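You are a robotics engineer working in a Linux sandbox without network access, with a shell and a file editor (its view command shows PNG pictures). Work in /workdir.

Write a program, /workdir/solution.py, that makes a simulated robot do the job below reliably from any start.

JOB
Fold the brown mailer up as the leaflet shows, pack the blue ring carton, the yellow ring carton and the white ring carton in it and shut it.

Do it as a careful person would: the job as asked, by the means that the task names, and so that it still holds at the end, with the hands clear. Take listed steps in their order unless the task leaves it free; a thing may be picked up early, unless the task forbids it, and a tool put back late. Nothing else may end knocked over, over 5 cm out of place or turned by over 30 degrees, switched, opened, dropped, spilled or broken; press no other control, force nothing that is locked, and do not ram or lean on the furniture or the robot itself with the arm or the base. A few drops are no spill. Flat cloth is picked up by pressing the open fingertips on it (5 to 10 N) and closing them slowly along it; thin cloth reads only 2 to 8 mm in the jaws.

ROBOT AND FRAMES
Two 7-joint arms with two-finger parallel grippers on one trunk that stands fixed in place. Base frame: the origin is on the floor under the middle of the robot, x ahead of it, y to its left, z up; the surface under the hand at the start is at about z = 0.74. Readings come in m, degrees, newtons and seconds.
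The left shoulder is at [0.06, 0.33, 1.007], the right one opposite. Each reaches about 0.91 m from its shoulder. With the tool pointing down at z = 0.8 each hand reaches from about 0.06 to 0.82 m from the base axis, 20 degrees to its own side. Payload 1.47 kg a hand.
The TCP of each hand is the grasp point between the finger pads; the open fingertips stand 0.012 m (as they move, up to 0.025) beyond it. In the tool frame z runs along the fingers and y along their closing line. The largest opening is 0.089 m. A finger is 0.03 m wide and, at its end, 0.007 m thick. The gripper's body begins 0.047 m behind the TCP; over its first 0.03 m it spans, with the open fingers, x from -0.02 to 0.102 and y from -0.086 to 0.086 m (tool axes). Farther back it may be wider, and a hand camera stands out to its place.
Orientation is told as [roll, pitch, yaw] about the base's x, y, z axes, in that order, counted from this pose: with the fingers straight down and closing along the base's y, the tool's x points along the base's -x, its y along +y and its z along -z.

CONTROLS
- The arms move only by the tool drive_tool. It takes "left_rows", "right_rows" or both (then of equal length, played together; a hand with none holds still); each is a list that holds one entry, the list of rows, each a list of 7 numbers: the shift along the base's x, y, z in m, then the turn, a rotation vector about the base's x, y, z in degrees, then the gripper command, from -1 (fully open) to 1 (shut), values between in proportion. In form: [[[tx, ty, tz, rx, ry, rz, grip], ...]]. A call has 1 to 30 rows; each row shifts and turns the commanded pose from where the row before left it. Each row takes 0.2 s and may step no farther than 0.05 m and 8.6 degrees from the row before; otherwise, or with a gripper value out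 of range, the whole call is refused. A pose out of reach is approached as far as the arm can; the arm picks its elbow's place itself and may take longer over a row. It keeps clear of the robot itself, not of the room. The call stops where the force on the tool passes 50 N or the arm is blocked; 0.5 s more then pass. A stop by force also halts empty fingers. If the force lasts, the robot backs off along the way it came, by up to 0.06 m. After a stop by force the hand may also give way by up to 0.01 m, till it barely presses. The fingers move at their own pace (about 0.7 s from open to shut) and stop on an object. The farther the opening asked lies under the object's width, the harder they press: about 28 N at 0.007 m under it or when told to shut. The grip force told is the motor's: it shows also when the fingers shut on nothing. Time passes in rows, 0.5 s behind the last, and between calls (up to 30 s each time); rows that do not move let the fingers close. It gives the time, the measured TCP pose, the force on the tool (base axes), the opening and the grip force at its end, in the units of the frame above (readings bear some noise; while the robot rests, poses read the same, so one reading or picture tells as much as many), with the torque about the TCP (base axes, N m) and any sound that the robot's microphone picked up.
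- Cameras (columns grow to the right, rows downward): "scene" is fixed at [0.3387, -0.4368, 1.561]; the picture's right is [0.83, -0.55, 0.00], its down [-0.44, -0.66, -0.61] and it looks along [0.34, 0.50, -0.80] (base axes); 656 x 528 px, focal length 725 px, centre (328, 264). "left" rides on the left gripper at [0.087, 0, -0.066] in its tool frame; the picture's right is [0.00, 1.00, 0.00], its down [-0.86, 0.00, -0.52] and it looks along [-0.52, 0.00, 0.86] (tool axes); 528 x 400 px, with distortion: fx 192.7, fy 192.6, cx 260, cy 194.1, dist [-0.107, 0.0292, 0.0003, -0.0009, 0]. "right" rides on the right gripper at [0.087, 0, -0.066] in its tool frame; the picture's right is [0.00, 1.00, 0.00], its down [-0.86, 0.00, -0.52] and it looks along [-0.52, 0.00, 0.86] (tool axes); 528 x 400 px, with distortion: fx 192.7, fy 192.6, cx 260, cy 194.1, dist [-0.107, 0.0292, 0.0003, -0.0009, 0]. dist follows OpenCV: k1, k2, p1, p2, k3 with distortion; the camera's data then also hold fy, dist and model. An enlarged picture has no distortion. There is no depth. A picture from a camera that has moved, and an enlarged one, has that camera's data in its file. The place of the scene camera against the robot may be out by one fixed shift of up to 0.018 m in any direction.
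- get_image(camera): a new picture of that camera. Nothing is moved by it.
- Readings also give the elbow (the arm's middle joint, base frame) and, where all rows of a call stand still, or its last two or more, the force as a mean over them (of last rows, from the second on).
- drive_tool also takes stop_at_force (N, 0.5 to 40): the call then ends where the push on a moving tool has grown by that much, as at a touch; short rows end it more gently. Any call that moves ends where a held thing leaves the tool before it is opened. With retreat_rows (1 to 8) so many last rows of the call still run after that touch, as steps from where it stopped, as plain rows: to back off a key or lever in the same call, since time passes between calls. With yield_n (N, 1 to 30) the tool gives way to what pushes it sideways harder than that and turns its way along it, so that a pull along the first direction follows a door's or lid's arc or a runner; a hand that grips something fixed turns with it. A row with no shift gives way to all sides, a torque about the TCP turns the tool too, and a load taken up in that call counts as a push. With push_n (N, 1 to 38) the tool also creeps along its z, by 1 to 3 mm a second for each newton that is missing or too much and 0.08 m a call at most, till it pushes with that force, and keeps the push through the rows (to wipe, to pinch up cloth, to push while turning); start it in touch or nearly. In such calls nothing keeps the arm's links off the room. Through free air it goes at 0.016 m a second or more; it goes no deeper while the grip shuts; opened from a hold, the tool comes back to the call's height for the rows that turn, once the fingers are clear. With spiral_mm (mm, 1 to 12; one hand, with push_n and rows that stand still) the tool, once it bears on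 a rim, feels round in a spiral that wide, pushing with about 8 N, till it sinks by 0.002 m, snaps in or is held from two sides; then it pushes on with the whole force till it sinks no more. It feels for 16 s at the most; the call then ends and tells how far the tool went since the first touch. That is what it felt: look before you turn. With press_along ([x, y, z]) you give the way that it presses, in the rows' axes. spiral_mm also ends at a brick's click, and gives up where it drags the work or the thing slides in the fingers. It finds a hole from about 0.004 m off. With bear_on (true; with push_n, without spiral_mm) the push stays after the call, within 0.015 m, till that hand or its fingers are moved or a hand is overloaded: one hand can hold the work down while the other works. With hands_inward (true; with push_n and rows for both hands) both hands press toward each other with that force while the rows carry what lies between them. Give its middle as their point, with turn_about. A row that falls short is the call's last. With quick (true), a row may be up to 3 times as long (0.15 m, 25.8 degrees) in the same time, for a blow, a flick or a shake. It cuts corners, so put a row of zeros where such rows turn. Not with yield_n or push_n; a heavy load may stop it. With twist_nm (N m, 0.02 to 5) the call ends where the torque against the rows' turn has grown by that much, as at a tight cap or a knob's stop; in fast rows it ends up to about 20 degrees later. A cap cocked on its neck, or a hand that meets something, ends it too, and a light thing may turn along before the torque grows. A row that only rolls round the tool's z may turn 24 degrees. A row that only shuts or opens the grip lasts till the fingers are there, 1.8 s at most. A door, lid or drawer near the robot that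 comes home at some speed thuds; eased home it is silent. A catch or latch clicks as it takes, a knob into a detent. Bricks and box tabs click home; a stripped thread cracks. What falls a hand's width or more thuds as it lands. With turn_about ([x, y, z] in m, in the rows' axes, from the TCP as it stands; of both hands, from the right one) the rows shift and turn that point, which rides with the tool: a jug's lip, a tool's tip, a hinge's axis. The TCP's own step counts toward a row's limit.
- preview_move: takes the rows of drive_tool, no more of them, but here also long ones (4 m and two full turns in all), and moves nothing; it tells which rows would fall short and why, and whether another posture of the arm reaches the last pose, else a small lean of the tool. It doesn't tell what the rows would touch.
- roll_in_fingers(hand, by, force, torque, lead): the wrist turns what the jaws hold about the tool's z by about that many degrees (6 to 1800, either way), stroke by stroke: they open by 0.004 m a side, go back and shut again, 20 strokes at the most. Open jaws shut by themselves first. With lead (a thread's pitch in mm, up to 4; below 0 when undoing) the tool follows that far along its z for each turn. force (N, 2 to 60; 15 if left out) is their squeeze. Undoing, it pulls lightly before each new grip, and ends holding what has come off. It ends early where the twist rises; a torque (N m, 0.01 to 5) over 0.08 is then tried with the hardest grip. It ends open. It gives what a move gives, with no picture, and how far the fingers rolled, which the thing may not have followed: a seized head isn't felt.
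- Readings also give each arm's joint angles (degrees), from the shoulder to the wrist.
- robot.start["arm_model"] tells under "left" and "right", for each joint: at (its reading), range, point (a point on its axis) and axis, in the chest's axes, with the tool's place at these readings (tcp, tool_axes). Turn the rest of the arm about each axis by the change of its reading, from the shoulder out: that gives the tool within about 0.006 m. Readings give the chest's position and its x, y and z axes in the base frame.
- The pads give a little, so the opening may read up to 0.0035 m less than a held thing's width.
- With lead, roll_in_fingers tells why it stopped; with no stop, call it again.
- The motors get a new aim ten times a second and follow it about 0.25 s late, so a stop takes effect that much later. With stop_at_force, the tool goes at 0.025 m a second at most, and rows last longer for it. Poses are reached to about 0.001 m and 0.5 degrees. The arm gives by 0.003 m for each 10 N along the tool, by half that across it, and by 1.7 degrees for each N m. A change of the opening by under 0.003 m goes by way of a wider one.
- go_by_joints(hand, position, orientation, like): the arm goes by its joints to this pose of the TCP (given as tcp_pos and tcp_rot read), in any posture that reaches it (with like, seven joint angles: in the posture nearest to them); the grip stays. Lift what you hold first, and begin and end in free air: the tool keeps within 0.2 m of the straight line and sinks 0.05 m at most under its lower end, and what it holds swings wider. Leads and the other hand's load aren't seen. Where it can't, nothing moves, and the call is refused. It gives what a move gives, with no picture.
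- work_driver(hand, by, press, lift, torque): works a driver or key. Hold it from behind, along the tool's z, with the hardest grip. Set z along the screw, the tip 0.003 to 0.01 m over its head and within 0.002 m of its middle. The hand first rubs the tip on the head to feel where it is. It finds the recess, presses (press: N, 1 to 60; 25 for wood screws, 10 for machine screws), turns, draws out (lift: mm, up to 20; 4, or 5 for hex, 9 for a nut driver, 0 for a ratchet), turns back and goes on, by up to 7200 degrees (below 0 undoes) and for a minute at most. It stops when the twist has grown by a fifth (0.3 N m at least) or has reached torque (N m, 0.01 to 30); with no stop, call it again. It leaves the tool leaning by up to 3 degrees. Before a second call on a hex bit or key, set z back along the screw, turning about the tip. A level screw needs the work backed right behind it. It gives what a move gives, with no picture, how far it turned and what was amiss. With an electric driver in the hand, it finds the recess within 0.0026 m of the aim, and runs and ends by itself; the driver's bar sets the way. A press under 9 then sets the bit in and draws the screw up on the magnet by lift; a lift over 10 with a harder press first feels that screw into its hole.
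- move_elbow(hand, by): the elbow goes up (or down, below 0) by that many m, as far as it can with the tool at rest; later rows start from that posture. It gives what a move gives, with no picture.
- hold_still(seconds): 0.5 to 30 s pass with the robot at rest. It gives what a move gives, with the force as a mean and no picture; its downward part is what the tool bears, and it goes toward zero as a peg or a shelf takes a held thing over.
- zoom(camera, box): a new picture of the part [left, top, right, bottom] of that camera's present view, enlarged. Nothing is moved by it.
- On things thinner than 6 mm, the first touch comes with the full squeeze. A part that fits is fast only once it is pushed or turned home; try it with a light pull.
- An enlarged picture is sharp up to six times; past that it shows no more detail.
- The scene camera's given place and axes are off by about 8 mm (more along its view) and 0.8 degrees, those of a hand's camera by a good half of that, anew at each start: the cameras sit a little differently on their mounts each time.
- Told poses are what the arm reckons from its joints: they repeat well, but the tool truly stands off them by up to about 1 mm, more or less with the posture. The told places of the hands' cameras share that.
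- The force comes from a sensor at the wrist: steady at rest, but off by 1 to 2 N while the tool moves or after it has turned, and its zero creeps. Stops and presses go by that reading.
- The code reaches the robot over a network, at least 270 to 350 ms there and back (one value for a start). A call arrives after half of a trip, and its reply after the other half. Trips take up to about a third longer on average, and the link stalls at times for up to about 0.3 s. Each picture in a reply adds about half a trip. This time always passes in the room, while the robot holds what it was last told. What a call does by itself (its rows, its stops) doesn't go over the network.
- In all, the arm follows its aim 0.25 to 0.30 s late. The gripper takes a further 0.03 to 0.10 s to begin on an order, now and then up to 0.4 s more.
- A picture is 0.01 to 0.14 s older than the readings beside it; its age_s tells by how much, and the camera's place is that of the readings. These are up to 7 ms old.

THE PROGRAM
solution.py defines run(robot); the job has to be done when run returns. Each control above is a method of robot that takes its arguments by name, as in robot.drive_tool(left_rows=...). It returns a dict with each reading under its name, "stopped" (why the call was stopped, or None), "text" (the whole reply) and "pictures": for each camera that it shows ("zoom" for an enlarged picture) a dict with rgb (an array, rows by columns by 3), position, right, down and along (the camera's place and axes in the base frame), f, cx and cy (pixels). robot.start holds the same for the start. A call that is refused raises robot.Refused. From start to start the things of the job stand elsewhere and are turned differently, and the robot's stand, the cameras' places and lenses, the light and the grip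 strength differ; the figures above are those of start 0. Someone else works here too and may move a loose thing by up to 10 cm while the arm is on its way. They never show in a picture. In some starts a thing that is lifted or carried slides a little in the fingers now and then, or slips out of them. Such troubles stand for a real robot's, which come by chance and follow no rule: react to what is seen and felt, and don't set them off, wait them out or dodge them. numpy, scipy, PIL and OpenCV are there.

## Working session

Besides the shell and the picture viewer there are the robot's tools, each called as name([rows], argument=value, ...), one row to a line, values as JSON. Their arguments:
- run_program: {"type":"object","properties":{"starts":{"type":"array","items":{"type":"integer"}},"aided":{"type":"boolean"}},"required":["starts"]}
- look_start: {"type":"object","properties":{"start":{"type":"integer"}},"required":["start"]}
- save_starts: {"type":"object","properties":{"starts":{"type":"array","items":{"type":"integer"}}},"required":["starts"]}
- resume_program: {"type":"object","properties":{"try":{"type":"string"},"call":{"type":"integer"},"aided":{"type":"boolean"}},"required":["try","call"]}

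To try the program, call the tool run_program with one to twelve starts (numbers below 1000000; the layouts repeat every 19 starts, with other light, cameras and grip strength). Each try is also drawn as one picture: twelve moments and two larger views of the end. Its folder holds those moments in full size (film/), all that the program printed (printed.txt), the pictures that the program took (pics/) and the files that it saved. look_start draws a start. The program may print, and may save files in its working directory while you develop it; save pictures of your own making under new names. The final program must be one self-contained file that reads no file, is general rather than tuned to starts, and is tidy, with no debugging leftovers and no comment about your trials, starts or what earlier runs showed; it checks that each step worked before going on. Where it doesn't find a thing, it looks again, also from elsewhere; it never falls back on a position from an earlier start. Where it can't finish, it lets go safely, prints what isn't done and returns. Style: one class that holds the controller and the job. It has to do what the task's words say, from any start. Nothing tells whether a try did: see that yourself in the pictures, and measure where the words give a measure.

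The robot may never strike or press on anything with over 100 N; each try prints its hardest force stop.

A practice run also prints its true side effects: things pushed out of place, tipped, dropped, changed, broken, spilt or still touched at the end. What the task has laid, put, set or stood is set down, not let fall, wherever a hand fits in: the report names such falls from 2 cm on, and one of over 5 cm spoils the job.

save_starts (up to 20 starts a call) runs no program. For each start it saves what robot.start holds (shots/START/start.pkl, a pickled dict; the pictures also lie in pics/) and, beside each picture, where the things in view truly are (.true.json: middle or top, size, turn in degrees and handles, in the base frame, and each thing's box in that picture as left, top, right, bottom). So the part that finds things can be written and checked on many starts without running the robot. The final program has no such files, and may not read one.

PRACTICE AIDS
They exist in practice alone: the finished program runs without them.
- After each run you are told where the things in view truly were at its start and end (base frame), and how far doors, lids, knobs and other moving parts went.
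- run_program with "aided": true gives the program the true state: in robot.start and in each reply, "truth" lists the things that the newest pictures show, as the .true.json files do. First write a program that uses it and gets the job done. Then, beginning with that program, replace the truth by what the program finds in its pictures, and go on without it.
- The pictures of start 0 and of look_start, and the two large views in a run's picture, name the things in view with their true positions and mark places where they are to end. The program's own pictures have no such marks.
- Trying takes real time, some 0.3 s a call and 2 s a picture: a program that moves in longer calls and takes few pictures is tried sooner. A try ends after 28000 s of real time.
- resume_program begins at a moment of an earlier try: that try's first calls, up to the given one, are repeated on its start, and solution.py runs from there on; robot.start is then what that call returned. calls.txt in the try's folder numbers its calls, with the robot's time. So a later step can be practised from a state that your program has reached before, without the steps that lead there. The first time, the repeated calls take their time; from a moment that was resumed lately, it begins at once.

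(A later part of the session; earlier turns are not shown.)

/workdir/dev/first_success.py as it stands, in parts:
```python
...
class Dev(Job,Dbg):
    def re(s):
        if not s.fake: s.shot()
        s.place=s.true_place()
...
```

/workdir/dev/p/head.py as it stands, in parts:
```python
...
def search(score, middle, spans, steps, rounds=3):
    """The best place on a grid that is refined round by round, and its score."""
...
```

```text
start 9: the program ran to its end; ended at 989 s after 475 calls; force stops 0; side effects: none; picture: runs/035_start9/film.png
truly, at the start (base frame, m): brown mailer middle [0.613, -0.125, 0.741], turned 131.0 degrees; blue ring carton middle [0.454, 0.315, 0.754], turned -16.0 degrees; brown mailer inside top [0.61, -0.128, 0.743], turned 131.0 degrees; yellow ring carton middle [0.6, 0.251, 0.754], turned -44.0 degrees; white ring carton middle [0.595, -0.439, 0.754], turned 4.0 degrees; brown mailer right lid wing middle [0.417, -0.157, 0.741], turned to 0.0 degrees (shut 90.0, open 0.0); brown mailer lid middle [0.486, -0.236, 0.741], turned to -0.0 degrees (shut 90.0, open 0.0); brown mailer tuck flap middle [0.426, -0.288, 0.741], turned to -0.0 degrees (shut 90.0, open 0.0); brown mailer right back ear middle [0.473, -0.091, 0.741], turned to 0.0 degrees (shut 90.0, open 0.0); brown mailer right inner wall middle [0.493, 0.014, 0.741], turned to 0.0 degrees (shut 90.0, open 0.0); brown mailer back wall middle [0.549, -0.181, 0.741], turned to -0.0 degrees (shut 90.0, open 0.0); brown mailer right wall top middle [0.512, -0.009, 0.741], turned to 0.0 degrees (shut 90.0, open 0.0); brown mailer left lid wing middle [0.553, -0.316, 0.741], turned to 0.0 degrees (shut 90.0, open 0.0); brown mailer right outer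 wall middle [0.533, -0.032, 0.741], turned to -0.0 degrees (shut 90.0, open 0.0); brown mailer right front ear middle [0.6, 0.018, 0.741], turned to -0.0 degrees (shut 90.0, open 0.0); steel flask middle [0.615, 0.405, 0.807], turned -90.0 degrees
truly, at the end (base frame, m): brown mailer right wall top middle [0.482, -0.095, 0.797], turned to 87.6 degrees (shut 90.0, open 0.0); brown mailer left wall top middle [0.483, 0.09, 0.797], turned to 86.4 degrees (shut 90.0, open 0.0); brown mailer right outer wall middle [0.482, -0.099, 0.769], turned to 89.5 degrees (shut 90.0, open 0.0); brown mailer right lid wing middle [0.482, -0.088, 0.774], turned to 89.2 degrees (shut 90.0, open 0.0); brown mailer right inner wall middle [0.482, -0.092, 0.77], turned to 91.7 degrees (shut 90.0, open 0.0); brown mailer left outer wall middle [0.483, 0.093, 0.769], turned to 89.5 degrees (shut 90.0, open 0.0); brown mailer left lid wing middle [0.482, 0.082, 0.774], turned to 89.3 degrees (shut 90.0, open 0.0); brown mailer left inner wall middle [0.483, 0.086, 0.77], turned to 92.8 degrees (shut 90.0, open 0.0); brown mailer lid middle [0.483, -0.003, 0.794], turned to 91.0 degrees (shut 90.0, open 0.0); brown mailer front wall middle [0.424, -0.003, 0.769], turned to 88.8 degrees (shut 90.0, open 0.0); brown mailer tuck flap middle [0.428, -0.003, 0.768], turned to 88.6 degrees (shut 90.0, open 0.0); brown mailer back wall middle [0.539, -0.003, 0.769], turned to 91.4 degrees (shut 90.0, open 0.0); steel flask middle [0.615, 0.405, 0.807], turned -90.0 degrees
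truly, parts that move: brown mailer right lid wing turns from 90 (shut) to 0 (open) degrees: 0 at the start, 0 to 171.9 on the way, 89.2 at the end; brown mailer lid turns from 90 (shut) to 0 (open) degrees: -0 at the start, -37 to 91 on the way, 91 at the end; brown mailer tuck flap turns from 90 (shut) to 0 (open) degrees: -0 at the start, -0.6 to 103.1 on the way, 88.6 at the end; brown mailer right back ear turns from 90 (shut) to 0 (open) degrees: 0 at the start, -27.8 to 156.4 on the way, 89.5 at the end; brown mailer right inner wall turns from 90 (shut) to 0 (open) degrees: 0 at the start, 0 to 110.4 on the way, 91.7 at the end; brown mailer back wall turns from 90 (shut) to 0 (open) degrees: -0 at the start, -0.4 to 146.9 on the way, 91.4 at the end; brown mailer right wall top turns from 90 (shut) to 0 (open) degrees: 0 at the start, 0 to 90.3 on the way, 87.6 at the end; brown mailer left lid wing turns from 90 (shut) to 0 (open) degrees: 0 at the start, 0 to 171 on the way, 89.3 at the end
Could not raise and roll the right side wall: something is in the way of the hand
Could not raise and roll the right side wall: something is in the way of the hand
Could not pack the blue carton: stopped in row 26 (left hand): the held thing left the tool; the commanded pose is now the measured one
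Could not pack the blue carton: stopped in row 8 (left hand): the held thing left the tool; the commanded pose is now the measured one
The mailer is packed and shut.

start 10: the program ran to its end; ended at 1127 s after 509 calls; force stops 0; side effects: none; picture: runs/035_start10/film.png
truly, at the start (base frame, m): brown mailer middle [0.555, 0.104, 0.741], turned -87.0 degrees; blue ring carton middle [0.788, 0.429, 0.754], turned 7.0 degrees; brown mailer inside top [0.559, 0.104, 0.743], turned -87.0 degrees; yellow ring carton middle [0.699, 0.334, 0.754], turned 130.0 degrees; white ring carton middle [0.665, -0.198, 0.754], turned 48.0 degrees; brown mailer right front ear middle [0.477, -0.018, 0.741], turned to -0.0 degrees (shut 90.0, open 0.0); brown mailer right inner wall middle [0.564, -0.08, 0.741], turned to 0.0 degrees (shut 90.0, open 0.0); brown mailer right wall top middle [0.563, -0.05, 0.741], turned to 0.0 degrees (shut 90.0, open 0.0); brown mailer right outer wall middle [0.561, -0.019, 0.741], turned to -0.0 degrees (shut 90.0, open 0.0); brown mailer left front ear middle [0.465, 0.217, 0.741], turned to -0.0 degrees (shut 90.0, open 0.0); brown mailer front wall middle [0.47, 0.1, 0.741], turned to 0.0 degrees (shut 90.0, open 0.0); brown mailer left inner wall middle [0.545, 0.289, 0.741], turned to 0.0 degrees (shut 90.0, open 0.0); brown mailer left wall top middle [0.547, 0.258, 0.741], turned to 0.0 degrees (shut 90.0, open 0.0); brown mailer left outer wall middle [0.548, 0.228, 0.741], turned to -0.0 degrees (shut 90.0, open 0.0); brown mailer right back ear middle [0.644, -0.009, 0.741], turned to 0.0 degrees (shut 90.0, open 0.0); brown mailer back wall middle [0.64, 0.109, 0.741], turned to -0.0 degrees (shut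 90.0, open 0.0)
truly, at the end (base frame, m): brown mailer left wall top middle [0.543, 0.21, 0.797], turned to 76.9 degrees (shut 90.0, open 0.0); brown mailer right wall top middle [0.48, 0.036, 0.797], turned to 87.5 degrees (shut 90.0, open 0.0); brown mailer left front ear middle [0.512, 0.221, 0.768], turned to 89.5 degrees (shut 90.0, open 0.0); brown mailer left outer wall middle [0.544, 0.213, 0.769], turned to 89.6 degrees (shut 90.0, open 0.0); brown mailer left lid wing middle [0.54, 0.203, 0.775], turned to 89.2 degrees (shut 90.0, open 0.0); brown mailer left inner wall middle [0.542, 0.207, 0.771], turned to 102.1 degrees (shut 90.0, open 0.0); brown mailer right outer wall middle [0.479, 0.033, 0.769], turned to 89.5 degrees (shut 90.0, open 0.0); brown mailer right lid wing middle [0.483, 0.043, 0.775], turned to 89.3 degrees (shut 90.0, open 0.0); brown mailer right inner wall middle [0.482, 0.039, 0.77], turned to 91.8 degrees (shut 90.0, open 0.0); brown mailer front wall middle [0.457, 0.143, 0.769], turned to 88.8 degrees (shut 90.0, open 0.0); brown mailer tuck flap middle [0.46, 0.141, 0.769], turned to 89.4 degrees (shut 90.0, open 0.0); brown mailer lid middle [0.512, 0.123, 0.795], turned to 90.1 degrees (shut 90.0, open 0.0); brown mailer back wall middle [0.565, 0.104, 0.769], turned to 91.4 degrees (shut 90.0, open 0.0); steel flask middle [0.665, 0.555, 0.807], turned -90.0 degrees
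truly, parts that move: brown mailer right front ear turns from 90 (shut) to 0 (open) degrees: -0 at the start, -0 to 162.2 on the way, 89.5 at the end; brown mailer right inner wall turns from 90 (shut) to 0 (open) degrees: 0 at the start, 0 to 105.9 on the way, 91.8 at the end; brown mailer right wall top turns from 90 (shut) to 0 (open) degrees: 0 at the start, 0 to 89.5 on the way, 87.5 at the end; brown mailer right outer wall turns from 90 (shut) to 0 (open) degrees: -0 at the start, -0.3 to 90.4 on the way, 89.5 at the end; brown mailer left front ear turns from 90 (shut) to 0 (open) degrees: -0 at the start, -0 to 163.9 on the way, 89.5 at the end; brown mailer front wall turns from 90 (shut) to 0 (open) degrees: 0 at the start, -2.9 to 128 on the way, 88.8 at the end; brown mailer left inner wall turns from 90 (shut) to 0 (open) degrees: 0 at the start, 0 to 122.9 on the way, 102.1 at the end; brown mailer left wall top turns from 90 (shut) to 0 (open) degrees: 0 at the start, 0 to 85.7 on the way, 76.9 at the end
Could not raise and roll the left side wall: the inner wall did not go down
Could not raise and roll the left side wall: the fingers missed the front wall
Could not raise and roll the right side wall: something is in the way of the hand
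Could not raise and roll the right side wall: something is in the way of the hand
Could not raise and roll the right side wall: something is in the way of the hand
The mailer is packed and shut.

start 11: the program ran to its end; ended at 882 s after 405 calls; force stops 0; side effects: none; picture: runs/035_start11/film.png
truly, at the start (base frame, m): brown mailer middle [0.569, -0.108, 0.741], turned -40.0 degrees; blue ring carton middle [0.622, 0.238, 0.754], turned 20.0 degrees; brown mailer inside top [0.572, -0.105, 0.743], turned -40.0 degrees; yellow ring carton middle [0.756, 0.249, 0.754], turned 20.0 degrees; white ring carton middle [0.739, -0.365, 0.754], turned 35.0 degrees; pink wax ring middle [0.5, 0.785, 0.765], turned 0.0 degrees; sprue base middle [0.615, 0.64, 0.793], turned -90.0 degrees; pink wax ring middle [0.6, 0.785, 0.765], turned 0.0 degrees; brown mailer front wall middle [0.515, -0.174, 0.741], turned to 0.0 degrees (shut 90.0, open 0.0); pink wax ring middle [0.5, 0.885, 0.765], turned 0.0 degrees; steel flask middle [0.615, 0.455, 0.807], turned -90.0 degrees; brown mailer left front ear middle [0.425, -0.098, 0.741], turned to -0.0 degrees (shut 90.0, open 0.0); pink wax ring middle [0.55, 0.885, 0.765], turned 0.0 degrees; pattern block middle [0.6, 0.835, 0.747], turned -90.0 degrees; brown mailer right front ear middle [0.607, -0.248, 0.741], turned to -0.0 degrees (shut 90.0, open 0.0); pink wax ring middle [0.6, 0.885, 0.765], turned 0.0 degrees
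truly, at the end (base frame, m): brown mailer inside top [0.49, 0.004, 0.743], turned -87.0 degrees; brown mailer right wall top middle [0.491, -0.089, 0.797], turned to 88.6 degrees (shut 90.0, open 0.0); brown mailer left wall top middle [0.481, 0.096, 0.797], turned to 87.4 degrees (shut 90.0, open 0.0); brown mailer right outer wall middle [0.492, -0.092, 0.769], turned to 89.5 degrees (shut 90.0, open 0.0); brown mailer right lid wing middle [0.491, -0.081, 0.774], turned to 89.5 degrees (shut 90.0, open 0.0); brown mailer right inner wall middle [0.491, -0.085, 0.77], turned to 90.7 degrees (shut 90.0, open 0.0); brown mailer left outer wall middle [0.481, 0.1, 0.769], turned to 89.5 degrees (shut 90.0, open 0.0); brown mailer left lid wing middle [0.482, 0.088, 0.774], turned to 88.9 degrees (shut 90.0, open 0.0); brown mailer left inner wall middle [0.482, 0.092, 0.77], turned to 91.8 degrees (shut 90.0, open 0.0); brown mailer lid middle [0.487, 0.004, 0.794], turned to 91.0 degrees (shut 90.0, open 0.0); brown mailer front wall middle [0.428, 0.001, 0.769], turned to 88.7 degrees (shut 90.0, open 0.0); brown mailer tuck flap middle [0.432, 0.001, 0.768], turned to 88.6 degrees (shut 90.0, open 0.0); brown mailer back wall middle [0.543, 0.007, 0.769], turned to 91.4 degrees (shut 90.0, open 0.0); steel flask middle [0.615, 0.455, 0.807], turned -90.0 degrees
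truly, parts that move: brown mailer front wall turns from 90 (shut) to 0 (open) degrees: 0 at the start, -3 to 135.1 on the way, 88.7 at the end; brown mailer left front ear turns from 90 (shut) to 0 (open) degrees: -0 at the start, -1.4 to 163.6 on the way, 89.5 at the end; brown mailer right front ear turns from 90 (shut) to 0 (open) degrees: -0 at the start, -1.4 to 163.4 on the way, 89.5 at the end; brown mailer left lid wing turns from 90 (shut) to 0 (open) degrees: 0 at the start, 0 to 172 on the way, 88.9 at the end; brown mailer left back ear turns from 90 (shut) to 0 (open) degrees: 0 at the start, -24.5 to 157.6 on the way, 89.5 at the end; brown mailer right outer wall turns from 90 (shut) to 0 (open) degrees: -0 at the start, -0 to 90.5 on the way, 89.5 at the end; brown mailer lid turns from 90 (shut) to 0 (open) degrees: -0 at the start, -37.5 to 91 on the way, 91 at the end; brown mailer right wall top turns from 90 (shut) to 0 (open) degrees: 0 at the start, 0 to 97.9 on the way, 88.6 at the end
The mailer is packed and shut.

start 13: the program ran to its end; ended at 1072 s after 560 calls; force stops 0; side effects: none; picture: runs/035_start13/film.png
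truly, at the start (base frame, m): brown mailer middle [0.584, -0.022, 0.741], turned -114.0 degrees; blue ring carton middle [0.662, 0.249, 0.754], turned -76.0 degrees; brown mailer inside top [0.588, -0.024, 0.743], turned -114.0 degrees; yellow ring carton middle [0.819, 0.181, 0.754], turned 9.0 degrees; white ring carton middle [0.574, -0.379, 0.754], turned 57.0 degrees; brown mailer right inner wall middle [0.508, -0.191, 0.741], turned to 0.0 degrees (shut 90.0, open 0.0); brown mailer right front ear middle [0.459, -0.095, 0.741], turned to -0.0 degrees (shut 90.0, open 0.0); brown mailer right wall top middle [0.521, -0.163, 0.741], turned to 0.0 degrees (shut 90.0, open 0.0); brown mailer right outer wall middle [0.533, -0.135, 0.741], turned to -0.0 degrees (shut 90.0, open 0.0); brown mailer left front ear middle [0.556, 0.119, 0.741], turned to -0.0 degrees (shut 90.0, open 0.0); brown mailer front wall middle [0.507, 0.012, 0.741], turned to 0.0 degrees (shut 90.0, open 0.0); brown mailer right back ear middle [0.612, -0.164, 0.741], turned to 0.0 degrees (shut 90.0, open 0.0); brown mailer left outer wall middle [0.635, 0.09, 0.741], turned to -0.0 degrees (shut 90.0, open 0.0); brown mailer left wall top middle [0.647, 0.118, 0.741], turned to 0.0 degrees (shut 90.0, open 0.0); brown mailer left inner wall middle [0.66, 0.146, 0.741], turned to 0.0 degrees (shut 90.0, open 0.0); steel flask middle [0.665, 0.405, 0.807], turned -90.0 degrees
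truly, at the end (base frame, m): brown mailer middle [0.536, -0.003, 0.741], turned -88.0 degrees; brown mailer right wall top middle [0.54, -0.095, 0.797], turned to 86.2 degrees (shut 90.0, open 0.0); brown mailer left wall top middle [0.533, 0.09, 0.797], turned to 84.3 degrees (shut 90.0, open 0.0); brown mailer right outer wall middle [0.54, -0.098, 0.769], turned to 89.5 degrees (shut 90.0, open 0.0); brown mailer right lid wing middle [0.539, -0.087, 0.777], turned to 88.8 degrees (shut 90.0, open 0.0); brown mailer right inner wall middle [0.54, -0.091, 0.77], turned to 93.0 degrees (shut 90.0, open 0.0); brown mailer left outer wall middle [0.533, 0.093, 0.769], turned to 89.5 degrees (shut 90.0, open 0.0); brown mailer left lid wing middle [0.532, 0.082, 0.777], turned to 89.6 degrees (shut 90.0, open 0.0); brown mailer left inner wall middle [0.533, 0.086, 0.77], turned to 94.9 degrees (shut 90.0, open 0.0); brown mailer lid middle [0.537, -0.002, 0.797], turned to 88.2 degrees (shut 90.0, open 0.0); brown mailer tuck flap middle [0.481, -0.005, 0.773], turned to 91.3 degrees (shut 90.0, open 0.0); brown mailer front wall middle [0.478, -0.005, 0.769], turned to 89.0 degrees (shut 90.0, open 0.0); brown mailer back wall middle [0.593, 0.0, 0.769], turned to 91.4 degrees (shut 90.0, open 0.0); steel flask middle [0.665, 0.405, 0.807], turned -90.0 degrees
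truly, parts that move: brown mailer right inner wall turns from 90 (shut) to 0 (open) degrees: 0 at the start, 0 to 109.3 on the way, 93 at the end; brown mailer right front ear turns from 90 (shut) to 0 (open) degrees: -0 at the start, -2.9 to 165.8 on the way, 89.5 at the end; brown mailer right wall top turns from 90 (shut) to 0 (open) degrees: 0 at the start, 0 to 90.2 on the way, 86.2 at the end; brown mailer right outer wall turns from 90 (shut) to 0 (open) degrees: -0 at the start, -0 to 90.5 on the way, 89.5 at the end; brown mailer left front ear turns from 90 (shut) to 0 (open) degrees: -0 at the start, -2.9 to 160.6 on the way, 89.5 at the end; brown mailer front wall turns from 90 (shut) to 0 (open) degrees: 0 at the start, -3 to 136.3 on the way, 89 at the end; brown mailer right back ear turns from 90 (shut) to 0 (open) degrees: 0 at the start, -26.9 to 157.7 on the way, 89.5 at the end; brown mailer left outer wall turns from 90 (shut) to 0 (open) degrees: -0 at the start, -0 to 90.5 on the way, 89.5 at the end
Could not slide the blank to the table's edge: the blank did not get to its place
Could not slide the blank to the table's edge: the blank did not get to its place
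The mailer is packed and shut.

start 14: the program ran to its end; ended at 537 s after 252 calls; force stops 0; side effects: none; picture: runs/035_start14/film.png
truly, at the start (base frame, m): brown mailer middle [0.603, 0.13, 0.741], turned -154.0 degrees; blue ring carton middle [0.753, 0.283, 0.754], turned 115.0 degrees; brown mailer inside top [0.605, 0.126, 0.743], turned -154.0 degrees; yellow ring carton middle [0.562, 0.31, 0.754], turned 115.0 degrees; white ring carton middle [0.598, -0.275, 0.754], turned -160.0 degrees; brown mailer right lid wing middle [0.582, -0.069, 0.741], turned to 0.0 degrees (shut 90.0, open 0.0); brown mailer right back ear middle [0.533, 0.003, 0.741], turned to 0.0 degrees (shut 90.0, open 0.0); brown mailer right inner wall middle [0.437, 0.049, 0.741], turned to -0.0 degrees (shut 90.0, open 0.0); brown mailer right wall top middle [0.464, 0.062, 0.741], turned to -0.0 degrees (shut 90.0, open 0.0); brown mailer right outer wall middle [0.492, 0.076, 0.741], turned to -0.0 degrees (shut 90.0, open 0.0); brown mailer lid middle [0.676, -0.022, 0.741], turned to -0.0 degrees (shut 90.0, open 0.0); brown mailer right front ear middle [0.46, 0.154, 0.741], turned to -0.0 degrees (shut 90.0, open 0.0); brown mailer back wall middle [0.64, 0.053, 0.741], turned to -0.0 degrees (shut 90.0, open 0.0); brown mailer tuck flap middle [0.711, -0.094, 0.741], turned to -0.0 degrees (shut 90.0, open 0.0); brown mailer front wall middle [0.566, 0.206, 0.741], turned to 0.0 degrees (shut 90.0, open 0.0); brown mailer left lid wing middle [0.771, 0.022, 0.741], turned to 0.0 degrees (shut 90.0, open 0.0)
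truly, at the end (base frame, m): brown mailer middle [0.532, 0.086, 0.741], turned -91.0 degrees; blue ring carton middle [0.498, 0.471, 0.754], turned -180.0 degrees; brown mailer inside top [0.536, 0.086, 0.743], turned -91.0 degrees; yellow ring carton middle [0.498, 0.561, 0.754], turned -180.0 degrees; white ring carton middle [0.598, -0.275, 0.754], turned -160.0 degrees; brown mailer left wall top middle [0.534, 0.179, 0.797], turned to 87.1 degrees (shut 90.0, open 0.0); brown mailer left lid wing middle [0.609, 0.19, 0.852], turned to 0.0 degrees (shut 90.0, open 0.0); brown mailer left inner wall middle [0.534, 0.175, 0.77], turned to 92.1 degrees (shut 90.0, open 0.0); brown mailer left outer wall middle [0.534, 0.182, 0.769], turned to 89.5 degrees (shut 90.0, open 0.0); brown mailer left front ear middle [0.501, 0.18, 0.769], turned to 89.5 degrees (shut 90.0, open 0.0); brown mailer lid middle [0.607, 0.085, 0.85], turned to -13.1 degrees (shut 90.0, open 0.0); brown mailer right inner wall middle [0.529, -0.098, 0.742], turned to -0.0 degrees (shut 90.0, open 0.0); brown mailer front wall middle [0.474, 0.087, 0.769], turned to 87.9 degrees (shut 90.0, open 0.0); brown mailer back wall middle [0.591, 0.086, 0.769], turned to 87.6 degrees (shut 90.0, open 0.0); brown mailer right wall top middle [0.53, -0.068, 0.742], turned to 0.0 degrees (shut 90.0, open 0.0); brown mailer tuck flap middle [0.628, 0.085, 0.927], turned to -0.0 degrees (shut 90.0, open 0.0)
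truly, parts that move: brown mailer right lid wing turns from 90 (shut) to 0 (open) degrees: 0 at the start, 0 to 13.8 on the way, 8.1 at the end; brown mailer right back ear turns from 90 (shut) to 0 (open) degrees: 0 at the start, -23.2 to 155.4 on the way, 79.5 at the end; brown mailer right inner wall turns from 90 (shut) to 0 (open) degrees: -0 at the start, -0 to -0 on the way, -0 at the end; brown mailer right wall top turns from 90 (shut) to 0 (open) degrees: -0 at the start, -0 to -0 on the way, 0 at the end; brown mailer right outer wall turns from 90 (shut) to 0 (open) degrees: -0 at the start, -0 to 6.7 on the way, 0.2 at the end; brown mailer lid turns from 90 (shut) to 0 (open) degrees: -0 at the start, -34.1 to 6.8 on the way, -13.1 at the end; brown mailer right front ear turns from 90 (shut) to 0 (open) degrees: -0 at the start, -1.7 to 164.7 on the way, 84.9 at the end; brown mailer back wall turns from 90 (shut) to 0 (open) degrees: -0 at the start, -0.2 to 145.3 on the way, 87.6 at the end
Could not raise and roll the right side wall: something is in the way of the hand
Could not raise and roll the right side wall: something is in the way of the hand
Could not raise and roll the right side wall: something is in the way of the hand
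Could not raise and roll the right side wall: something is in the way of the hand
Not done: raise and roll the right side wall; pack the blue carton; pack the yellow carton; pack the white carton; fold the right wing; bend the tuck flap; fold the left wing; shut the lid

start 15: the program ran to its end; ended at 988 s after 471 calls; force stops 0; side effects: none; picture: runs/035_start15/film.png
truly, at the start (base frame, m): brown mailer middle [0.554, 0.015, 0.741], turned -103.0 degrees; blue ring carton middle [0.542, 0.297, 0.754], turned 111.0 degrees; brown mailer inside top [0.558, 0.014, 0.743], turned -103.0 degrees; yellow ring carton middle [0.755, 0.246, 0.754], turned -92.0 degrees; white ring carton middle [0.796, -0.273, 0.754], turned -89.0 degrees; brown mailer right front ear middle [0.446, -0.081, 0.741], turned to -0.0 degrees (shut 90.0, open 0.0); brown mailer right inner wall middle [0.513, -0.165, 0.741], turned to 0.0 degrees (shut 90.0, open 0.0); brown mailer right wall top middle [0.52, -0.135, 0.741], turned to 0.0 degrees (shut 90.0, open 0.0); brown mailer right outer wall middle [0.527, -0.105, 0.741], turned to -0.0 degrees (shut 90.0, open 0.0); brown mailer left front ear middle [0.498, 0.148, 0.741], turned to -0.0 degrees (shut 90.0, open 0.0); brown mailer right back ear middle [0.61, -0.118, 0.741], turned to 0.0 degrees (shut 90.0, open 0.0); brown mailer front wall middle [0.471, 0.034, 0.741], turned to 0.0 degrees (shut 90.0, open 0.0); brown mailer left inner wall middle [0.595, 0.195, 0.741], turned to 0.0 degrees (shut 90.0, open 0.0); brown mailer left wall top middle [0.588, 0.166, 0.741], turned to 0.0 degrees (shut 90.0, open 0.0); brown mailer left outer wall middle [0.581, 0.136, 0.741], turned to -0.0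 degrees (shut 90.0, open 0.0); brown mailer back wall middle [0.637, -0.004, 0.741], turned to -0.0 degrees (shut 90.0, open 0.0)
truly, at the end (base frame, m): brown mailer right wall top middle [0.538, -0.082, 0.797], turned to 87.4 degrees (shut 90.0, open 0.0); brown mailer left wall top middle [0.533, 0.103, 0.797], turned to 87.8 degrees (shut 90.0, open 0.0); brown mailer right outer wall middle [0.538, -0.086, 0.769], turned to 89.5 degrees (shut 90.0, open 0.0); brown mailer right lid wing middle [0.538, -0.074, 0.774], turned to 89.0 degrees (shut 90.0, open 0.0); brown mailer right inner wall middle [0.538, -0.078, 0.77], turned to 91.8 degrees (shut 90.0, open 0.0); brown mailer left outer wall middle [0.533, 0.106, 0.769], turned to 89.5 degrees (shut 90.0, open 0.0); brown mailer left lid wing middle [0.533, 0.095, 0.774], turned to 89.1 degrees (shut 90.0, open 0.0); brown mailer left inner wall middle [0.533, 0.099, 0.77], turned to 91.4 degrees (shut 90.0, open 0.0); brown mailer lid middle [0.536, 0.01, 0.794], turned to 91.0 degrees (shut 90.0, open 0.0); brown mailer front wall middle [0.477, 0.009, 0.769], turned to 88.6 degrees (shut 90.0, open 0.0); brown mailer tuck flap middle [0.48, 0.009, 0.768], turned to 88.6 degrees (shut 90.0, open 0.0); brown mailer back wall middle [0.592, 0.012, 0.769], turned to 91.4 degrees (shut 90.0, open 0.0); steel flask middle [0.665, 0.505, 0.807], turned -90.0 degrees
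truly, parts that move: brown mailer right front ear turns from 90 (shut) to 0 (open) degrees: -0 at the start, -1.6 to 164.9 on the way, 89.5 at the end; brown mailer right inner wall turns from 90 (shut) to 0 (open) degrees: 0 at the start, 0 to 107.4 on the way, 91.8 at the end; brown mailer right wall top turns from 90 (shut) to 0 (open) degrees: 0 at the start, 0 to 95 on the way, 87.4 at the end; brown mailer right outer wall turns from 90 (shut) to 0 (open) degrees: -0 at the start, -0.1 to 90.4 on the way, 89.5 at the end; brown mailer left front ear turns from 90 (shut) to 0 (open) degrees: -0 at the start, -1.8 to 162.4 on the way, 89.5 at the end; brown mailer right back ear turns from 90 (shut) to 0 (open) degrees: 0 at the start, -27.5 to 157.4 on the way, 89.5 at the end; brown mailer front wall turns from 90 (shut) to 0 (open) degrees: 0 at the start, -3 to 135.5 on the way, 88.6 at the end; brown mailer left inner wall turns from 90 (shut) to 0 (open) degrees: 0 at the start, 0 to 107.7 on the way, 91.4 at the end
Could not clear the blue carton out of the way: stopped in row 9 (left hand): the held thing left the tool; the commanded pose is now the measured one
Could not clear the blue carton out of the way: stopped in row 7 (left hand): the held thing left the tool; the commanded pose is now the measured one
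The mailer is packed and shut.

start 16: the program ran to its end; ended at 554 s after 411 calls; force stops 0; side effects: none; picture: runs/035_start16/film.png
truly, at the start (base frame, m): brown mailer middle [0.498, 0.074, 0.741], turned -91.0 degrees; blue ring carton middle [0.582, 0.338, 0.754], turned 153.0 degrees; brown mailer inside top [0.502, 0.074, 0.743], turned -91.0 degrees; yellow ring carton middle [0.723, 0.434, 0.754], turned 169.0 degrees; white ring carton middle [0.572, -0.263, 0.754], turned 160.0 degrees; brown mailer left inner wall middle [0.5, 0.259, 0.741], turned to 0.0 degrees (shut 90.0, open 0.0); brown mailer right inner wall middle [0.495, -0.111, 0.741], turned to 0.0 degrees (shut 90.0, open 0.0); brown mailer left wall top middle [0.5, 0.228, 0.741], turned to 0.0 degrees (shut 90.0, open 0.0); brown mailer right wall top middle [0.496, -0.08, 0.741], turned to 0.0 degrees (shut 90.0, open 0.0); brown mailer left front ear middle [0.416, 0.193, 0.741], turned to -0.0 degrees (shut 90.0, open 0.0); brown mailer right front ear middle [0.412, -0.042, 0.741], turned to -0.0 degrees (shut 90.0, open 0.0); brown mailer right outer wall middle [0.496, -0.049, 0.741], turned to -0.0 degrees (shut 90.0, open 0.0); brown mailer left outer wall middle [0.499, 0.198, 0.741], turned to -0.0 degrees (shut 90.0, open 0.0); brown mailer right back ear middle [0.58, -0.045, 0.741], turned to 0.0 degrees (shut 90.0, open 0.0); brown mailer left back ear middle [0.583, 0.191, 0.741], turned to 0.0 degrees (shut 90.0, open 0.0); steel flask middle [0.615, 0.555, 0.807], turned -90.0 degrees
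truly, at the end (base frame, m): brown mailer middle [0.472, 0.081, 0.742], turned -90.0 degrees; blue ring carton middle [0.449, 0.462, 0.754], turned 180.0 degrees; brown mailer inside top [0.476, 0.081, 0.743], turned -90.0 degrees; yellow ring carton middle [0.449, 0.553, 0.754], turned -180.0 degrees; white ring carton middle [0.449, -0.298, 0.754], turned 180.0 degrees; brown mailer right back ear middle [0.555, -0.037, 0.741], turned to -0.0 degrees (shut 90.0, open 0.0); brown mailer left front ear middle [0.389, 0.199, 0.742], turned to 0.0 degrees (shut 90.0, open 0.0); brown mailer right wall top middle [0.471, -0.073, 0.742], turned to 0.0 degrees (shut 90.0, open 0.0); brown mailer right inner wall middle [0.47, -0.103, 0.742], turned to -0.0 degrees (shut 90.0, open 0.0); brown mailer right outer wall middle [0.471, -0.042, 0.741], turned to -0.0 degrees (shut 90.0, open 0.0); brown mailer left wall top middle [0.472, 0.236, 0.742], turned to -0.0 degrees (shut 90.0, open 0.0); brown mailer left inner wall middle [0.473, 0.266, 0.742], turned to -0.0 degrees (shut 90.0, open 0.0); brown mailer left outer wall middle [0.472, 0.205, 0.742], turned to 0.0 degrees (shut 90.0, open 0.0); brown mailer right lid wing middle [0.641, -0.024, 0.742], turned to 0.0 degrees (shut 90.0, open 0.0); brown mailer back wall middle [0.557, 0.081, 0.741], turned to -0.0 degrees (shut 90.0, open 0.0); brown mailer front wall middle [0.387, 0.082, 0.741], turned to -0.0 degrees (shut 90.0, open 0.0)
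truly, parts that move: brown mailer left inner wall turns from 90 (shut) to 0 (open) degrees: 0 at the start, 0 to 0 on the way, -0 at the end; brown mailer right inner wall turns from 90 (shut) to 0 (open) degrees: 0 at the start, 0 to 0 on the way, -0 at the end; brown mailer left wall top turns from 90 (shut) to 0 (open) degrees: 0 at the start, 0 to 0 on the way, -0 at the end; brown mailer right wall top turns from 90 (shut) to 0 (open) degrees: 0 at the start, 0 to 0 on the way, 0 at the end; brown mailer left front ear turns from 90 (shut) to 0 (open) degrees: -0 at the start, -0 to -0 on the way, 0 at the end; brown mailer right front ear turns from 90 (shut) to 0 (open) degrees: -0 at the start, -0 to -0 on the way, 0 at the end; brown mailer right outer wall turns from 90 (shut) to 0 (open) degrees: -0 at the start, -0 to -0 on the way, -0 at the end; brown mailer left outer wall turns from 90 (shut) to 0 (open) degrees: -0 at the start, -0 to -0 on the way, 0 at the end
Could not slide the blank to the table's edge: the blank did not get to its place
Could not slide the blank to the table's edge: the blank did not get to its place
Could not slide the blank to the table's edge: the blank did not get to its place
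Could not slide the blank to the table's edge: the blank did not get to its place
Not done: slide the blank to the table's edge; raise the back wall; raise the front wall; push the mailer to a handy distance; fold the right ears in; fold the left ears in; raise and roll the left side wall; raise and roll the right side wall; pack the blue carton; pack the yellow carton; pack the white carton; fold the right wing; bend the tuck flap; fold the left wing; shut the lid
```

```bash
cd /workdir/runs; for n in 1 4 6 7 8 9 10 11 13 14 15 16; do echo -n "$n: cheats $(grep -c 'CHEAT place' 035_start$n/log.txt)/$(grep -c 'CHEAT carton' 035_start$n/log.txt) "; grep -E '^  (edge|fit)' 035_start$n/log.txt | head -4 | tr '\n' ' ' | sed -E 's/fit \([^)]*\)//g'| cut -c1-260; echo; done; grep -A14 '== slide' 035_start16/log.txt | cut -c1-150
```

```text
1: cheats 0/1   edge 232.0    q0.99 err(-1.5 -8.1 0.7) (1.9 -0.2 0.7 0.2 0.0 -0.2) (-7.4 0.5 -1.5 -0.2 -0.2 0.0)    q0.98 err(-0.6 -0.7 0.3) (8.0 1.0 2.5 0.1 -0.1 0.1) (0.4 -0.8 -0.8 -0.4 -0.4 0.5)   edge 233.0 

4: cheats 0/0   edge 383.0    q0.99 err(0.6 -0.1 0.4) (0.1 -1.4 0.3 -0.2 -0.3 0.0) (-0.1 0.9 0.4 0.2 -0.5 -0.2)    q0.99 err(1.1 0.7 0.5) (-1.9 -1.5 1.1 -0.4 -0.0 -0.1) (1.0 2.6 1.3 0.2 -0.4 -0.3)   edge 384.0 

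6: cheats 2/3   edge 430.0    q0.98 err(-0.9 -3.5 0.3) (-0.3 1.6 -4.7 -0.1 -0.1 -0.2) (0.3 -0.0 -0.3 -0.4 0.0 0.1)    q0.99 err(-0.6 -1.4 -0.1) (0.2 2.8 -3.7 -0.0 -0.1 0.2) (4.6 -1.5 0.7 -0.7 -0.3 0.6)   edge 434.0 

7: cheats 0/3   edge 428.0    q0.98 err(0.7 -8.0 -0.4) (1.6 -3.1 -1.6 -0.0 -0.1 0.0) (-8.9 2.0 5.3 0.1 0.0 0.5)    q0.98 err(0.4 0.0 -0.2) (6.8 -3.1 -1.7 -0.1 0.2 -0.1) (-0.7 3.3 5.4 -0.0 0.0 0.2)   edge 435.0 

8: cheats 0/3   edge 483.0    q0.98 err(3.8 2.0 -0.3) (0.7 0.7 2.0 -0.4 -0.2 -0.2) (-0.8 -0.6 -6.1 -0.1 -0.1 -0.8)    q0.99 err(0.8 -0.5 -0.3) (-2.3 0.6 0.1 -0.3 -0.1 -0.0) (-2.2 -1.5 -7.5 -0.1 -0.2 -0.9)   edge 484.0 

9: cheats 0/4   edge 375.0    q0.98 err(0.1 -2.7 -0.2) (2.3 -0.4 15.1 -0.2 0.3 0.0) (-2.3 -1.3 2.1 -0.5 0.1 1.0)    q0.99 err(0.5 -1.1 -0.2) (2.2 0.8 15.3 -0.2 0.3 -0.0) (1.4 -0.9 2.3 -0.5 -0.2 1.0)   edge 384.0 

10: cheats 2/3   edge 439.0    q0.99 err(5.4 0.8 0.1) (2.1 0.8 -6.2 0.1 -0.0 0.0) (-2.0 11.0 -7.4 -0.0 -0.2 -0.2)    q0.98 err(-0.9 0.0 -0.1) (1.7 -1.2 -6.9 0.1 -0.1 0.3) (-1.4 5.2 -9.9 -0.2 -0.3 -0.1)   edge 433.0 

11: cheats 0/2   edge 390.0    q0.99 err(5.4 -8.3 0.4) (0.8 0.1 2.2 -0.2 -0.1 0.0) (-17.3 -0.1 -2.2 -0.1 0.4 -0.6)    q0.99 err(0.9 0.0 0.5) (-2.7 -2.2 7.4 -0.2 -0.0 -0.1) (-8.7 -2.7 -2.6 -0.1 0.5 -0.7)   edge 384.0 

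13: cheats 0/2   edge 444.0    q0.99 err(9.4 1.7 -0.3) (1.3 -0.3 -10.7 0.0 -0.2 -0.4) (-1.3 2.8 -9.8 0.3 -0.2 0.1)    q0.99 err(0.1 0.3 0.0) (-2.1 -6.4 -14.3 0.1 0.1 -0.7) (-1.7 -5.4 -12.9 -0.0 -0.1 -0.2)   edge 433.0 

14: cheats 0/1   edge 432.0    q0.96 err(-0.8 -0.6 -0.3) (-0.1 -0.7 0.5 0.2 0.1 -0.0) (0.1 1.3 -9.1 -0.0 0.2 0.5)    q0.98 err(-0.6 -0.9 -0.5) (-2.2 -1.1 4.1 0.0 -0.0 -0.1) (1.3 3.7 -8.9 0.1 0.0 0.7)   edge 433.0 

15: cheats 0/4   edge 432.0    q0.99 err(3.9 2.1 0.5) (2.8 2.7 0.4 -0.1 0.0 -0.1) (-2.8 -1.3 -7.3 -0.2 0.2 0.0)    q0.97 err(0.2 -0.1 0.7) (0.2 0.5 1.4 0.0 -0.1 -0.3) (-2.1 -7.3 -5.5 -0.7 0.2 0.0)   edge 433.0 

16: cheats 0/1   edge 387.0    q0.99 err(-1.9 -1.5 0.3) (3.2 -0.6 1.2 0.6 0.0 0.2) (-3.2 0.5 -12.5 0.2 0.1 -0.1)    q0.98 err(0.2 -0.4 0.3) (3.7 1.4 3.5 0.6 0.0 0.1) (-0.4 1.4 -10.9 -0.1 0.0 -0.2)   edge 384.0 

== slide the blank to the table's edge 51
52 slide_blank+3:inspect t119 L(-208 -33 155)f(0 0 0)w45.1 R(200 -28 155)f(0 0 0)w45.1 
55 slide_blank+3:inspect t126 L(-208 -33 155)f(2 -2 -1)w45.1 R(200 -28 155)f(-1 2 0)w45.1 
  fit (498.5 73.8 -0.7) q0.98 err(0.5 -0.2 0.3)
58 slide_blank+10:travel t130 L(-160 -82 71)f(2 -2 -1) R(160 82 72)f(-1 2 0) M(0 -1 1)-0/0 
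  fit (499.0 74.3 -0.9) q0.94 err(1.0 0.3 0.1)
61 slide_blank+15:travel t132 L(-160 -81 35)f(2 -3 -1) R(161 82 36)f(-1 2 0) M(0 -1 1)-0/0 
62 slide_blank+15:travel t134 L(-160 -81 9)f(0 0 0) R(160 82 10)f(0 0 0) 
63 slide_blank+17 t137 L(-160 -82 1)f(0 0 0) R(159 82 1)f(0 0 2) 
64 slide_blank+19 t140 L(-164 -114 1)f(0 0 0) R(146 49 1)f(-2 -1 4) M(-7 -25 2)-0/0 
65 slide_blank+20 t142 L(-166 -115 71)f(0 0 0) R(152 53 69)f(0 0 0) 
  fit (474.6 81.8 -1.0) q0.95 err(0.6 -0.2 -0.0)
68 slide_blank+10:travel t144 L(-160 -81 71)f(0 0 0) R(159 81 72)f(0 0 0) M(0 -1 2)0/0 
  fit (474.5 81.8 -1.0) q0.97 err(0.5 -0.2 0.0)
71 slide_blank+15:travel t146 L(-160 -82 35)f(0 0 0) R(159 81 36)f(0 0 0) M(0 0 2)-0/0 
```

```bash
cd /workdir/runs; for n in 4 14; do grep -B9 -A12 '== raise and roll the right' 035_start$n/log.txt | cut -c1-190; done
```

```text
193 roll_side_wall+16 t462 L(-92 -4 24)f(0 0 0)w30.0 R(91 4 3)f(-1 -1 19)w3.2 M(-1 4 2)-1/0 Lt=90 Ro=0 
194 roll_side_wall+17:let_go t463 L(-92 -5 25)f(0 0 0)w30.0 R(91 4 3)f(0 0 1)w3.2 M(0 4 2)-1/0 
195 roll_side_wall+17:let_go t464 L(-92 -5 25)f(0 0 0)w30.0 R(91 4 4)f(0 0 0)w30.0 M(3 3 1)0/0 Rfe=85 Rbe=81 
196 roll_side_wall+17:let_go t466 L(-92 -5 86)f(0 0 0)w30.0 R(91 4 84)f(0 0 0)w30.0 M(3 3 2)0/0 
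197 confirm+3:inspect t468 L(-202 -24 155)f(0 0 0)w30.0 R(200 -36 155)f(0 0 0)w30.0 
  fit (482.7 -0.6 2.1) q0.99 err(0.7 1.4 0.1)
  fold ('outer', -1) 90 true 89.5
  fold ('top', -1) 90 true 89.6
  fold ('inner', -1) 90 true 89.6
== raise and roll the right side wall 199
200 hold_side_wall+1:travel t471 L(-97 -3 80)f(0 1 0)w36.0 M(1 -1 2)-0/0 
201 hold_side_wall+1:travel t474 L(-96 -3 26)f(0 0 0)w36.0 
202 hold_side_wall+2 t476 L(-92 -3 26)f(0 0 0)w9.6 M(1 0 2)-0/0 Li=91 
203 hold_side_wall+3:pinch t477 L(-92 -3 26)f(0 0 0)w9.6 M(0 0 2)-0/0 
204 hold_side_wall+4:shift t478 L(-91 -2 26)f(-2 -2 9)w9.6 M(1 0 2)-0/0 
205 lift_side_wall+4:travel t480 R(265 -3 70)f(0 0 0)w60.0 
206 lift_side_wall+4:travel t482 R(265 -3 45)f(0 0 0)w60.0 M(0 0 2)-0/0  <in row 7 (left hand): the force on the tool changed by as much as was asked; the c>
TROUBLE something is in the way of the hand
208 let_go_safely+4:let_go t484 L(-92 -3 27)f(0 0 0)w9.6 R(264 -3 47)f(0 0 0)w60.0 
209 let_go_safely+4:let_go t485 L(-92 -2 27)f(0 0 0)w29.6 R(264 -3 46)f(0 0 0)w60.0 M(0 0 1)-0/0 Lt=89 
210 let_go_safely+4:let_go t487 L(-92 -2 85)f(0 0 0)w29.6 R(265 -4 85)f(0 0 0)w60.0 
211 inspect+2:travel t489 L(-201 -22 155)f(0 0 0)w29.6 R(198 -37 155)f(0 0 0)w60.0 
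193 roll_side_wall+16 t448 L(-91 -3 25)f(0 0 0)w30.0 R(90 4 3)f(-1 1 17)w3.6 M(0 6 2)-1/0 Ro=1 
194 roll_side_wall+17:let_go t450 L(-91 -2 26)f(0 0 0)w30.0 R(91 4 3)f(0 0 0)w3.6 M(0 5 2)-1/0 Rfe=93 
195 roll_side_wall+17:let_go t451 L(-91 -2 26)f(0 0 0)w30.0 R(90 5 3)f(0 0 0)w30.0 M(1 5 1)-1/0 Lt=90 Rfe=85 Rbe=80 Ro=0 
196 roll_side_wall+17:let_go t453 L(-90 -2 85)f(0 0 0)w30.0 R(90 5 84)f(0 0 0)w30.0 
197 confirm+3:inspect t455 L(-200 -28 155)f(-1 0 0)w30.0 R(200 -32 154)f(0 0 0)w30.0 
  fit (531.4 87.5 0.1) q0.99 err(-0.6 -0.5 0.1)
  fold ('outer', -1) 90 true 89.5
  fold ('top', -1) 90 true 89.6
  fold ('inner', -1) 90 true 89.6
== raise and roll the right side wall 199
200 hold_side_wall+1:travel t460 L(-97 -3 80)f(0 0 0)w36.1 M(-1 1 1)-0/0 
201 hold_side_wall+1:travel t463 L(-98 -3 26)f(0 0 0)w36.1 
202 hold_side_wall+2 t464 L(-93 -4 27)f(0 0 0)w9.5 M(-2 0 2)-0/0 
203 hold_side_wall+3:pinch t465 L(-94 -4 27)f(0 0 0)w9.5 
204 hold_side_wall+4:shift t467 L(-93 -3 27)f(0 0 5)w9.5 M(-1 1 2)-0/0 
205 lift_side_wall+4:travel t468 R(265 -3 70)f(0 0 0)w59.9 
206 lift_side_wall+4:travel t470 R(264 -3 56)f(0 0 0)w59.9  <in row 5 (left hand): the force on the tool changed by as much as was asked; the c>
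TROUBLE something is in the way of the hand
208 let_go_safely+4:let_go t472 L(-93 -3 28)f(0 0 0)w9.5 R(264 -3 56)f(0 0 0)w59.9 
209 let_go_safely+4:let_go t473 L(-93 -3 27)f(0 0 0)w29.7 R(264 -3 56)f(0 0 0)w59.9 M(-1 1 1)-0/0 Lt=89 
210 let_go_safely+4:let_go t475 L(-92 -3 85)f(0 0 0)w29.7 R(264 -3 85)f(0 0 0)w59.9 
211 inspect+2:travel t477 L(-201 -29 154)f(0 0 0)w29.7 R(201 -30 155)f(0 0 0)w59.9 
```

```bash
cd /workdir/runs; grep -n -B2 -A6 "_rows" ../dev/first_success.py | head -40; python - <<'E'
import re,numpy as np
for n in [1,4,6,7,8,9,10,11,13,14,15,16]:
    L=open(f'035_start{n}/log.txt').read().split('\n'); o=[]
    for i,l in enumerate(L):
        if 'slide_blank+20' in l:
            p=L[i-1]; g=lambda k,s:np.array(re.search(k+r'\(([^)]*)\)',s).group(1).split(),float)
            try:
                M=next(g('M',x) for x in L[i::-1] if ' M(' in x); fs=re.findall(r'f\(([^)]*)\)',p)
                o.append(f"{np.round(M-(g('L',p)+g('R',p))/2)[:2]} f{fs}")
            except Exception as e: o.append('?')
    print(n,len(o),*o[:3])
E
```

```text
89-        for first in range(0, len(tracks["left"]) - 1, 30):
90-            part = {hand: tracks[hand][first:first + 31] for hand in HANDS}
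91:            rows = {h + "_rows": [[self.row(a, b).tolist() for a, b in zip(p, p[1:])]] for h, p in part.items()}
92-            self.reading = self.robot.drive_tool(**rows, **options)
93-            self.aim = {hand: part[hand][-1] for hand in HANDS}
94-            stopped = self.reading["stopped"] or next((k for k in self.reading if "out of reach" in k), None)
95-            if stopped:
96-                row = first + int((re.findall(r"row (\d+)", stopped) or [1])[0])
97-                self.aim = {hand: tracks[hand][row] for hand in HANDS}
1 1 [-0.  5.] f['0 2 3', '-1 -1 3']
4 1 [-66.  53.] f['-2 0 4', '1 1 3']
6 3 [0. 0.] f['-1 1 2', '0 1 1'] [-84.  14.] f['-1 -1 2', '2 2 5'] [2. 4.] f['1 -2 3', '-1 2 3']
7 1 [-2.  2.] f['0 2 4', '-1 -2 2']
8 2 [-47. -68.] f['-2 1 3', '0 0 0'] [3. 0.] f['-1 0 2', '2 1 4']
9 2 [ 54. -64.] f['-1 0 2', '1 -1 3'] [-2. -1.] f['-2 1 3', '0 -2 3']
10 1 [-0.  4.] f['1 1 3', '-1 -1 3']
11 1 [2. 0.] f['1 -2 2', '0 2 3']
13 16 [-1.  6.] f['1 1 3', '1 -3 5'] [2. 5.] f['2 1 3', '-1 -1 4'] [-0.  4.] f['2 1 3', '-1 -2 5']
14 1 [-4.  2.] f['-1 1 3', '0 -1 2']
15 5 [-0.  7.] f['1 1 3', '1 -2 3'] [0. 6.] f['2 2 3', '-1 -3 5'] [2. 4.] f['1 1 2', '-2 -3 5']
16 32 [2. 8.] f['0 0 0', '-2 -1 4'] [0. 6.] f['2 2 4', '-2 -2 4'] [2. 6.] f['1 1 2', '-2 -2 5']
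```

```bash
cd /workdir/runs; for n in 1 4 6 7 8 9 10 11 13 14 15 16; do grep -B2 'CHEAT' 035_start$n/log.txt | grep -v -E '^--|CHEAT' | sed -E 's/ t[0-9]+ .*//' | paste - - | sed "s/^/$n: /" | cut -c1-130; done; cat 035_start*/log.txt | grep '^  fold' | sed -E "s/[(',)]//g" | awk '{k=$2; if($3=="ear")k=k$3; e=$(NF-2)-$NF; s[k]=s[k]" "$(NF-2)"/"int($NF)} END{for(k in s)print k,s[k]}'
```

```text
1: 36 park+10	  carton yellow None 
6:   edge 434.0	  carton blue (708 363 -26) (38, 60, 28) 0.54 err(8.3 1.7 -3.8)
6:   carton yellow (528 315 -62) (28, 60, 38) 0.70 err(-2.3 -3.2 0.5)	36 park+10
6:   carton yellow None 	70 slide_blank+10:travel
6:   fit (584.3 -55.5 93.5) q0.65 err(-1.7 -2.5 -0.5)	79 slide_blank+20
6:   fit (530.2 29.6 14.3) q0.67 err(-1.8 0.6 -0.7)	
7: 22 park+10	  carton yellow None 
7: 264 pick+6:travel	  carton yellow None 
7: 296 pack+17:shift	  carton white None 
8: 36 park+10	  carton yellow None 
8: 337 pick+6:travel	  carton yellow None 
8: 369 pack+17:shift	  carton white None 
9: 34 park+10	  carton yellow None 
9: 296 pick+6:travel	  carton blue None 
9: 334 pick+6:travel	  carton yellow None 
9: 366 pack+17:shift	  carton white None 
10: 37 park+10	  carton yellow (498 553 -95) (28, 60, 38) 0.48 err(-1.4 -8.1 -5.0)
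10: 208 inspect+2:travel	  fit (528.6 76.6 2.0) q0.14 err(44.6 -2.4 3.0)
10: 221 inspect+2:travel	  fit (498.6 61.8 5.3) q0.19 err(-3.4 -62.2 23.3)
10: 368 pick+6:travel	  carton yellow None 
10: 400 pack+17:shift	  carton white None 
11: 36 park+10	  carton yellow None 
11: 295 pack+17:shift	  carton white None 
13: 22 park+10	  carton blue None 
13: 449 pack+17:shift	  carton white (529 1 3) (38, 60, 28) 0.47 err(15.5 1.4 0.3)
14: 36 park+10	  carton yellow None 
15:   carton blue (541 296 22) (38, 60, 28) 0.58 err(-1.4 -0.6 1.5)	  carton yellow (764 253 3) (38, 60, 28) 0.56 err(8.5 6.9 5.3)
15: 311 pick+6:travel	  carton blue None 
15: 330 pick+6:travel	  carton yellow None 
15: 362 pack+17:shift	  carton white None 
16: 35 park+10	  carton yellow None 
inner  90/94 100/90 90/90 90/89 90/92 90/90 90/89 90/90 90/90 90/89 90/88 90/89 90/91 90/91 90/91 90/90 90/90
backear  80/79 80/81 80/81 80/81 80/81 80/81 80/79 80/81 80/80 80/80 80/80 120/80 80/79 80/79 80/80 120/80 80/79 80/83 80/80 120/80
front  65/67 70/70 65/63 70/70 60/60 70/72 70/70 65/65 65/67 70/71
lid  -15/-15 -5/-12 -15/-14 -15/-13 -15/-14 95/90 95/90 -10/-13 -15/-15 -15/-12 -15/-14 90/91 95/91 -10/-13 -15/-15 -15/-11 -15/-15 90/88 90/88 -10/-12 -10/-13 -15/-16 -10/-14 -15/-16 90/91 95/91 -5/-11 -5/-10 -5/-13 -15/-15 -15/-13 -15/-15 90/91 90/91 -5/-10 -15/-13 -15/-13 -15/-13 -5/-13 -15/-15 -10/-13 -15/-15 90/91 95/91
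frontear  85/83 80/84 95/85 90/83 95/86 90/82 85/85 80/85 100/84 100/86 85/85 80/84 80/84 85/84 95/84 105/85 85/85 85/82 85/83 80/86
back  75/81 75/79 75/79 75/80 75/80 75/80 75/79 75/78 75/79 75/78 75/80
wing  90/89 100/89 95/89 95/88 95/88 95/89 90/89 85/89 90/89 90/89 95/89 95/88 90/89 85/89
top  90/84 90/89 90/88 90/90 90/86 90/89 90/89 90/89 90/89 90/89 90/90 90/89 90/88 90/87 90/88 90/88 90/89
outer  90/89 90/89 90/89 90/89 90/89 90/89 90/89 90/89 90/89 90/89 90/89 90/89 90/89 90/89 90/89 90/89 90/89
flap  45/52 55/52 55/52 55/52 55/52 55/52 55/51
```

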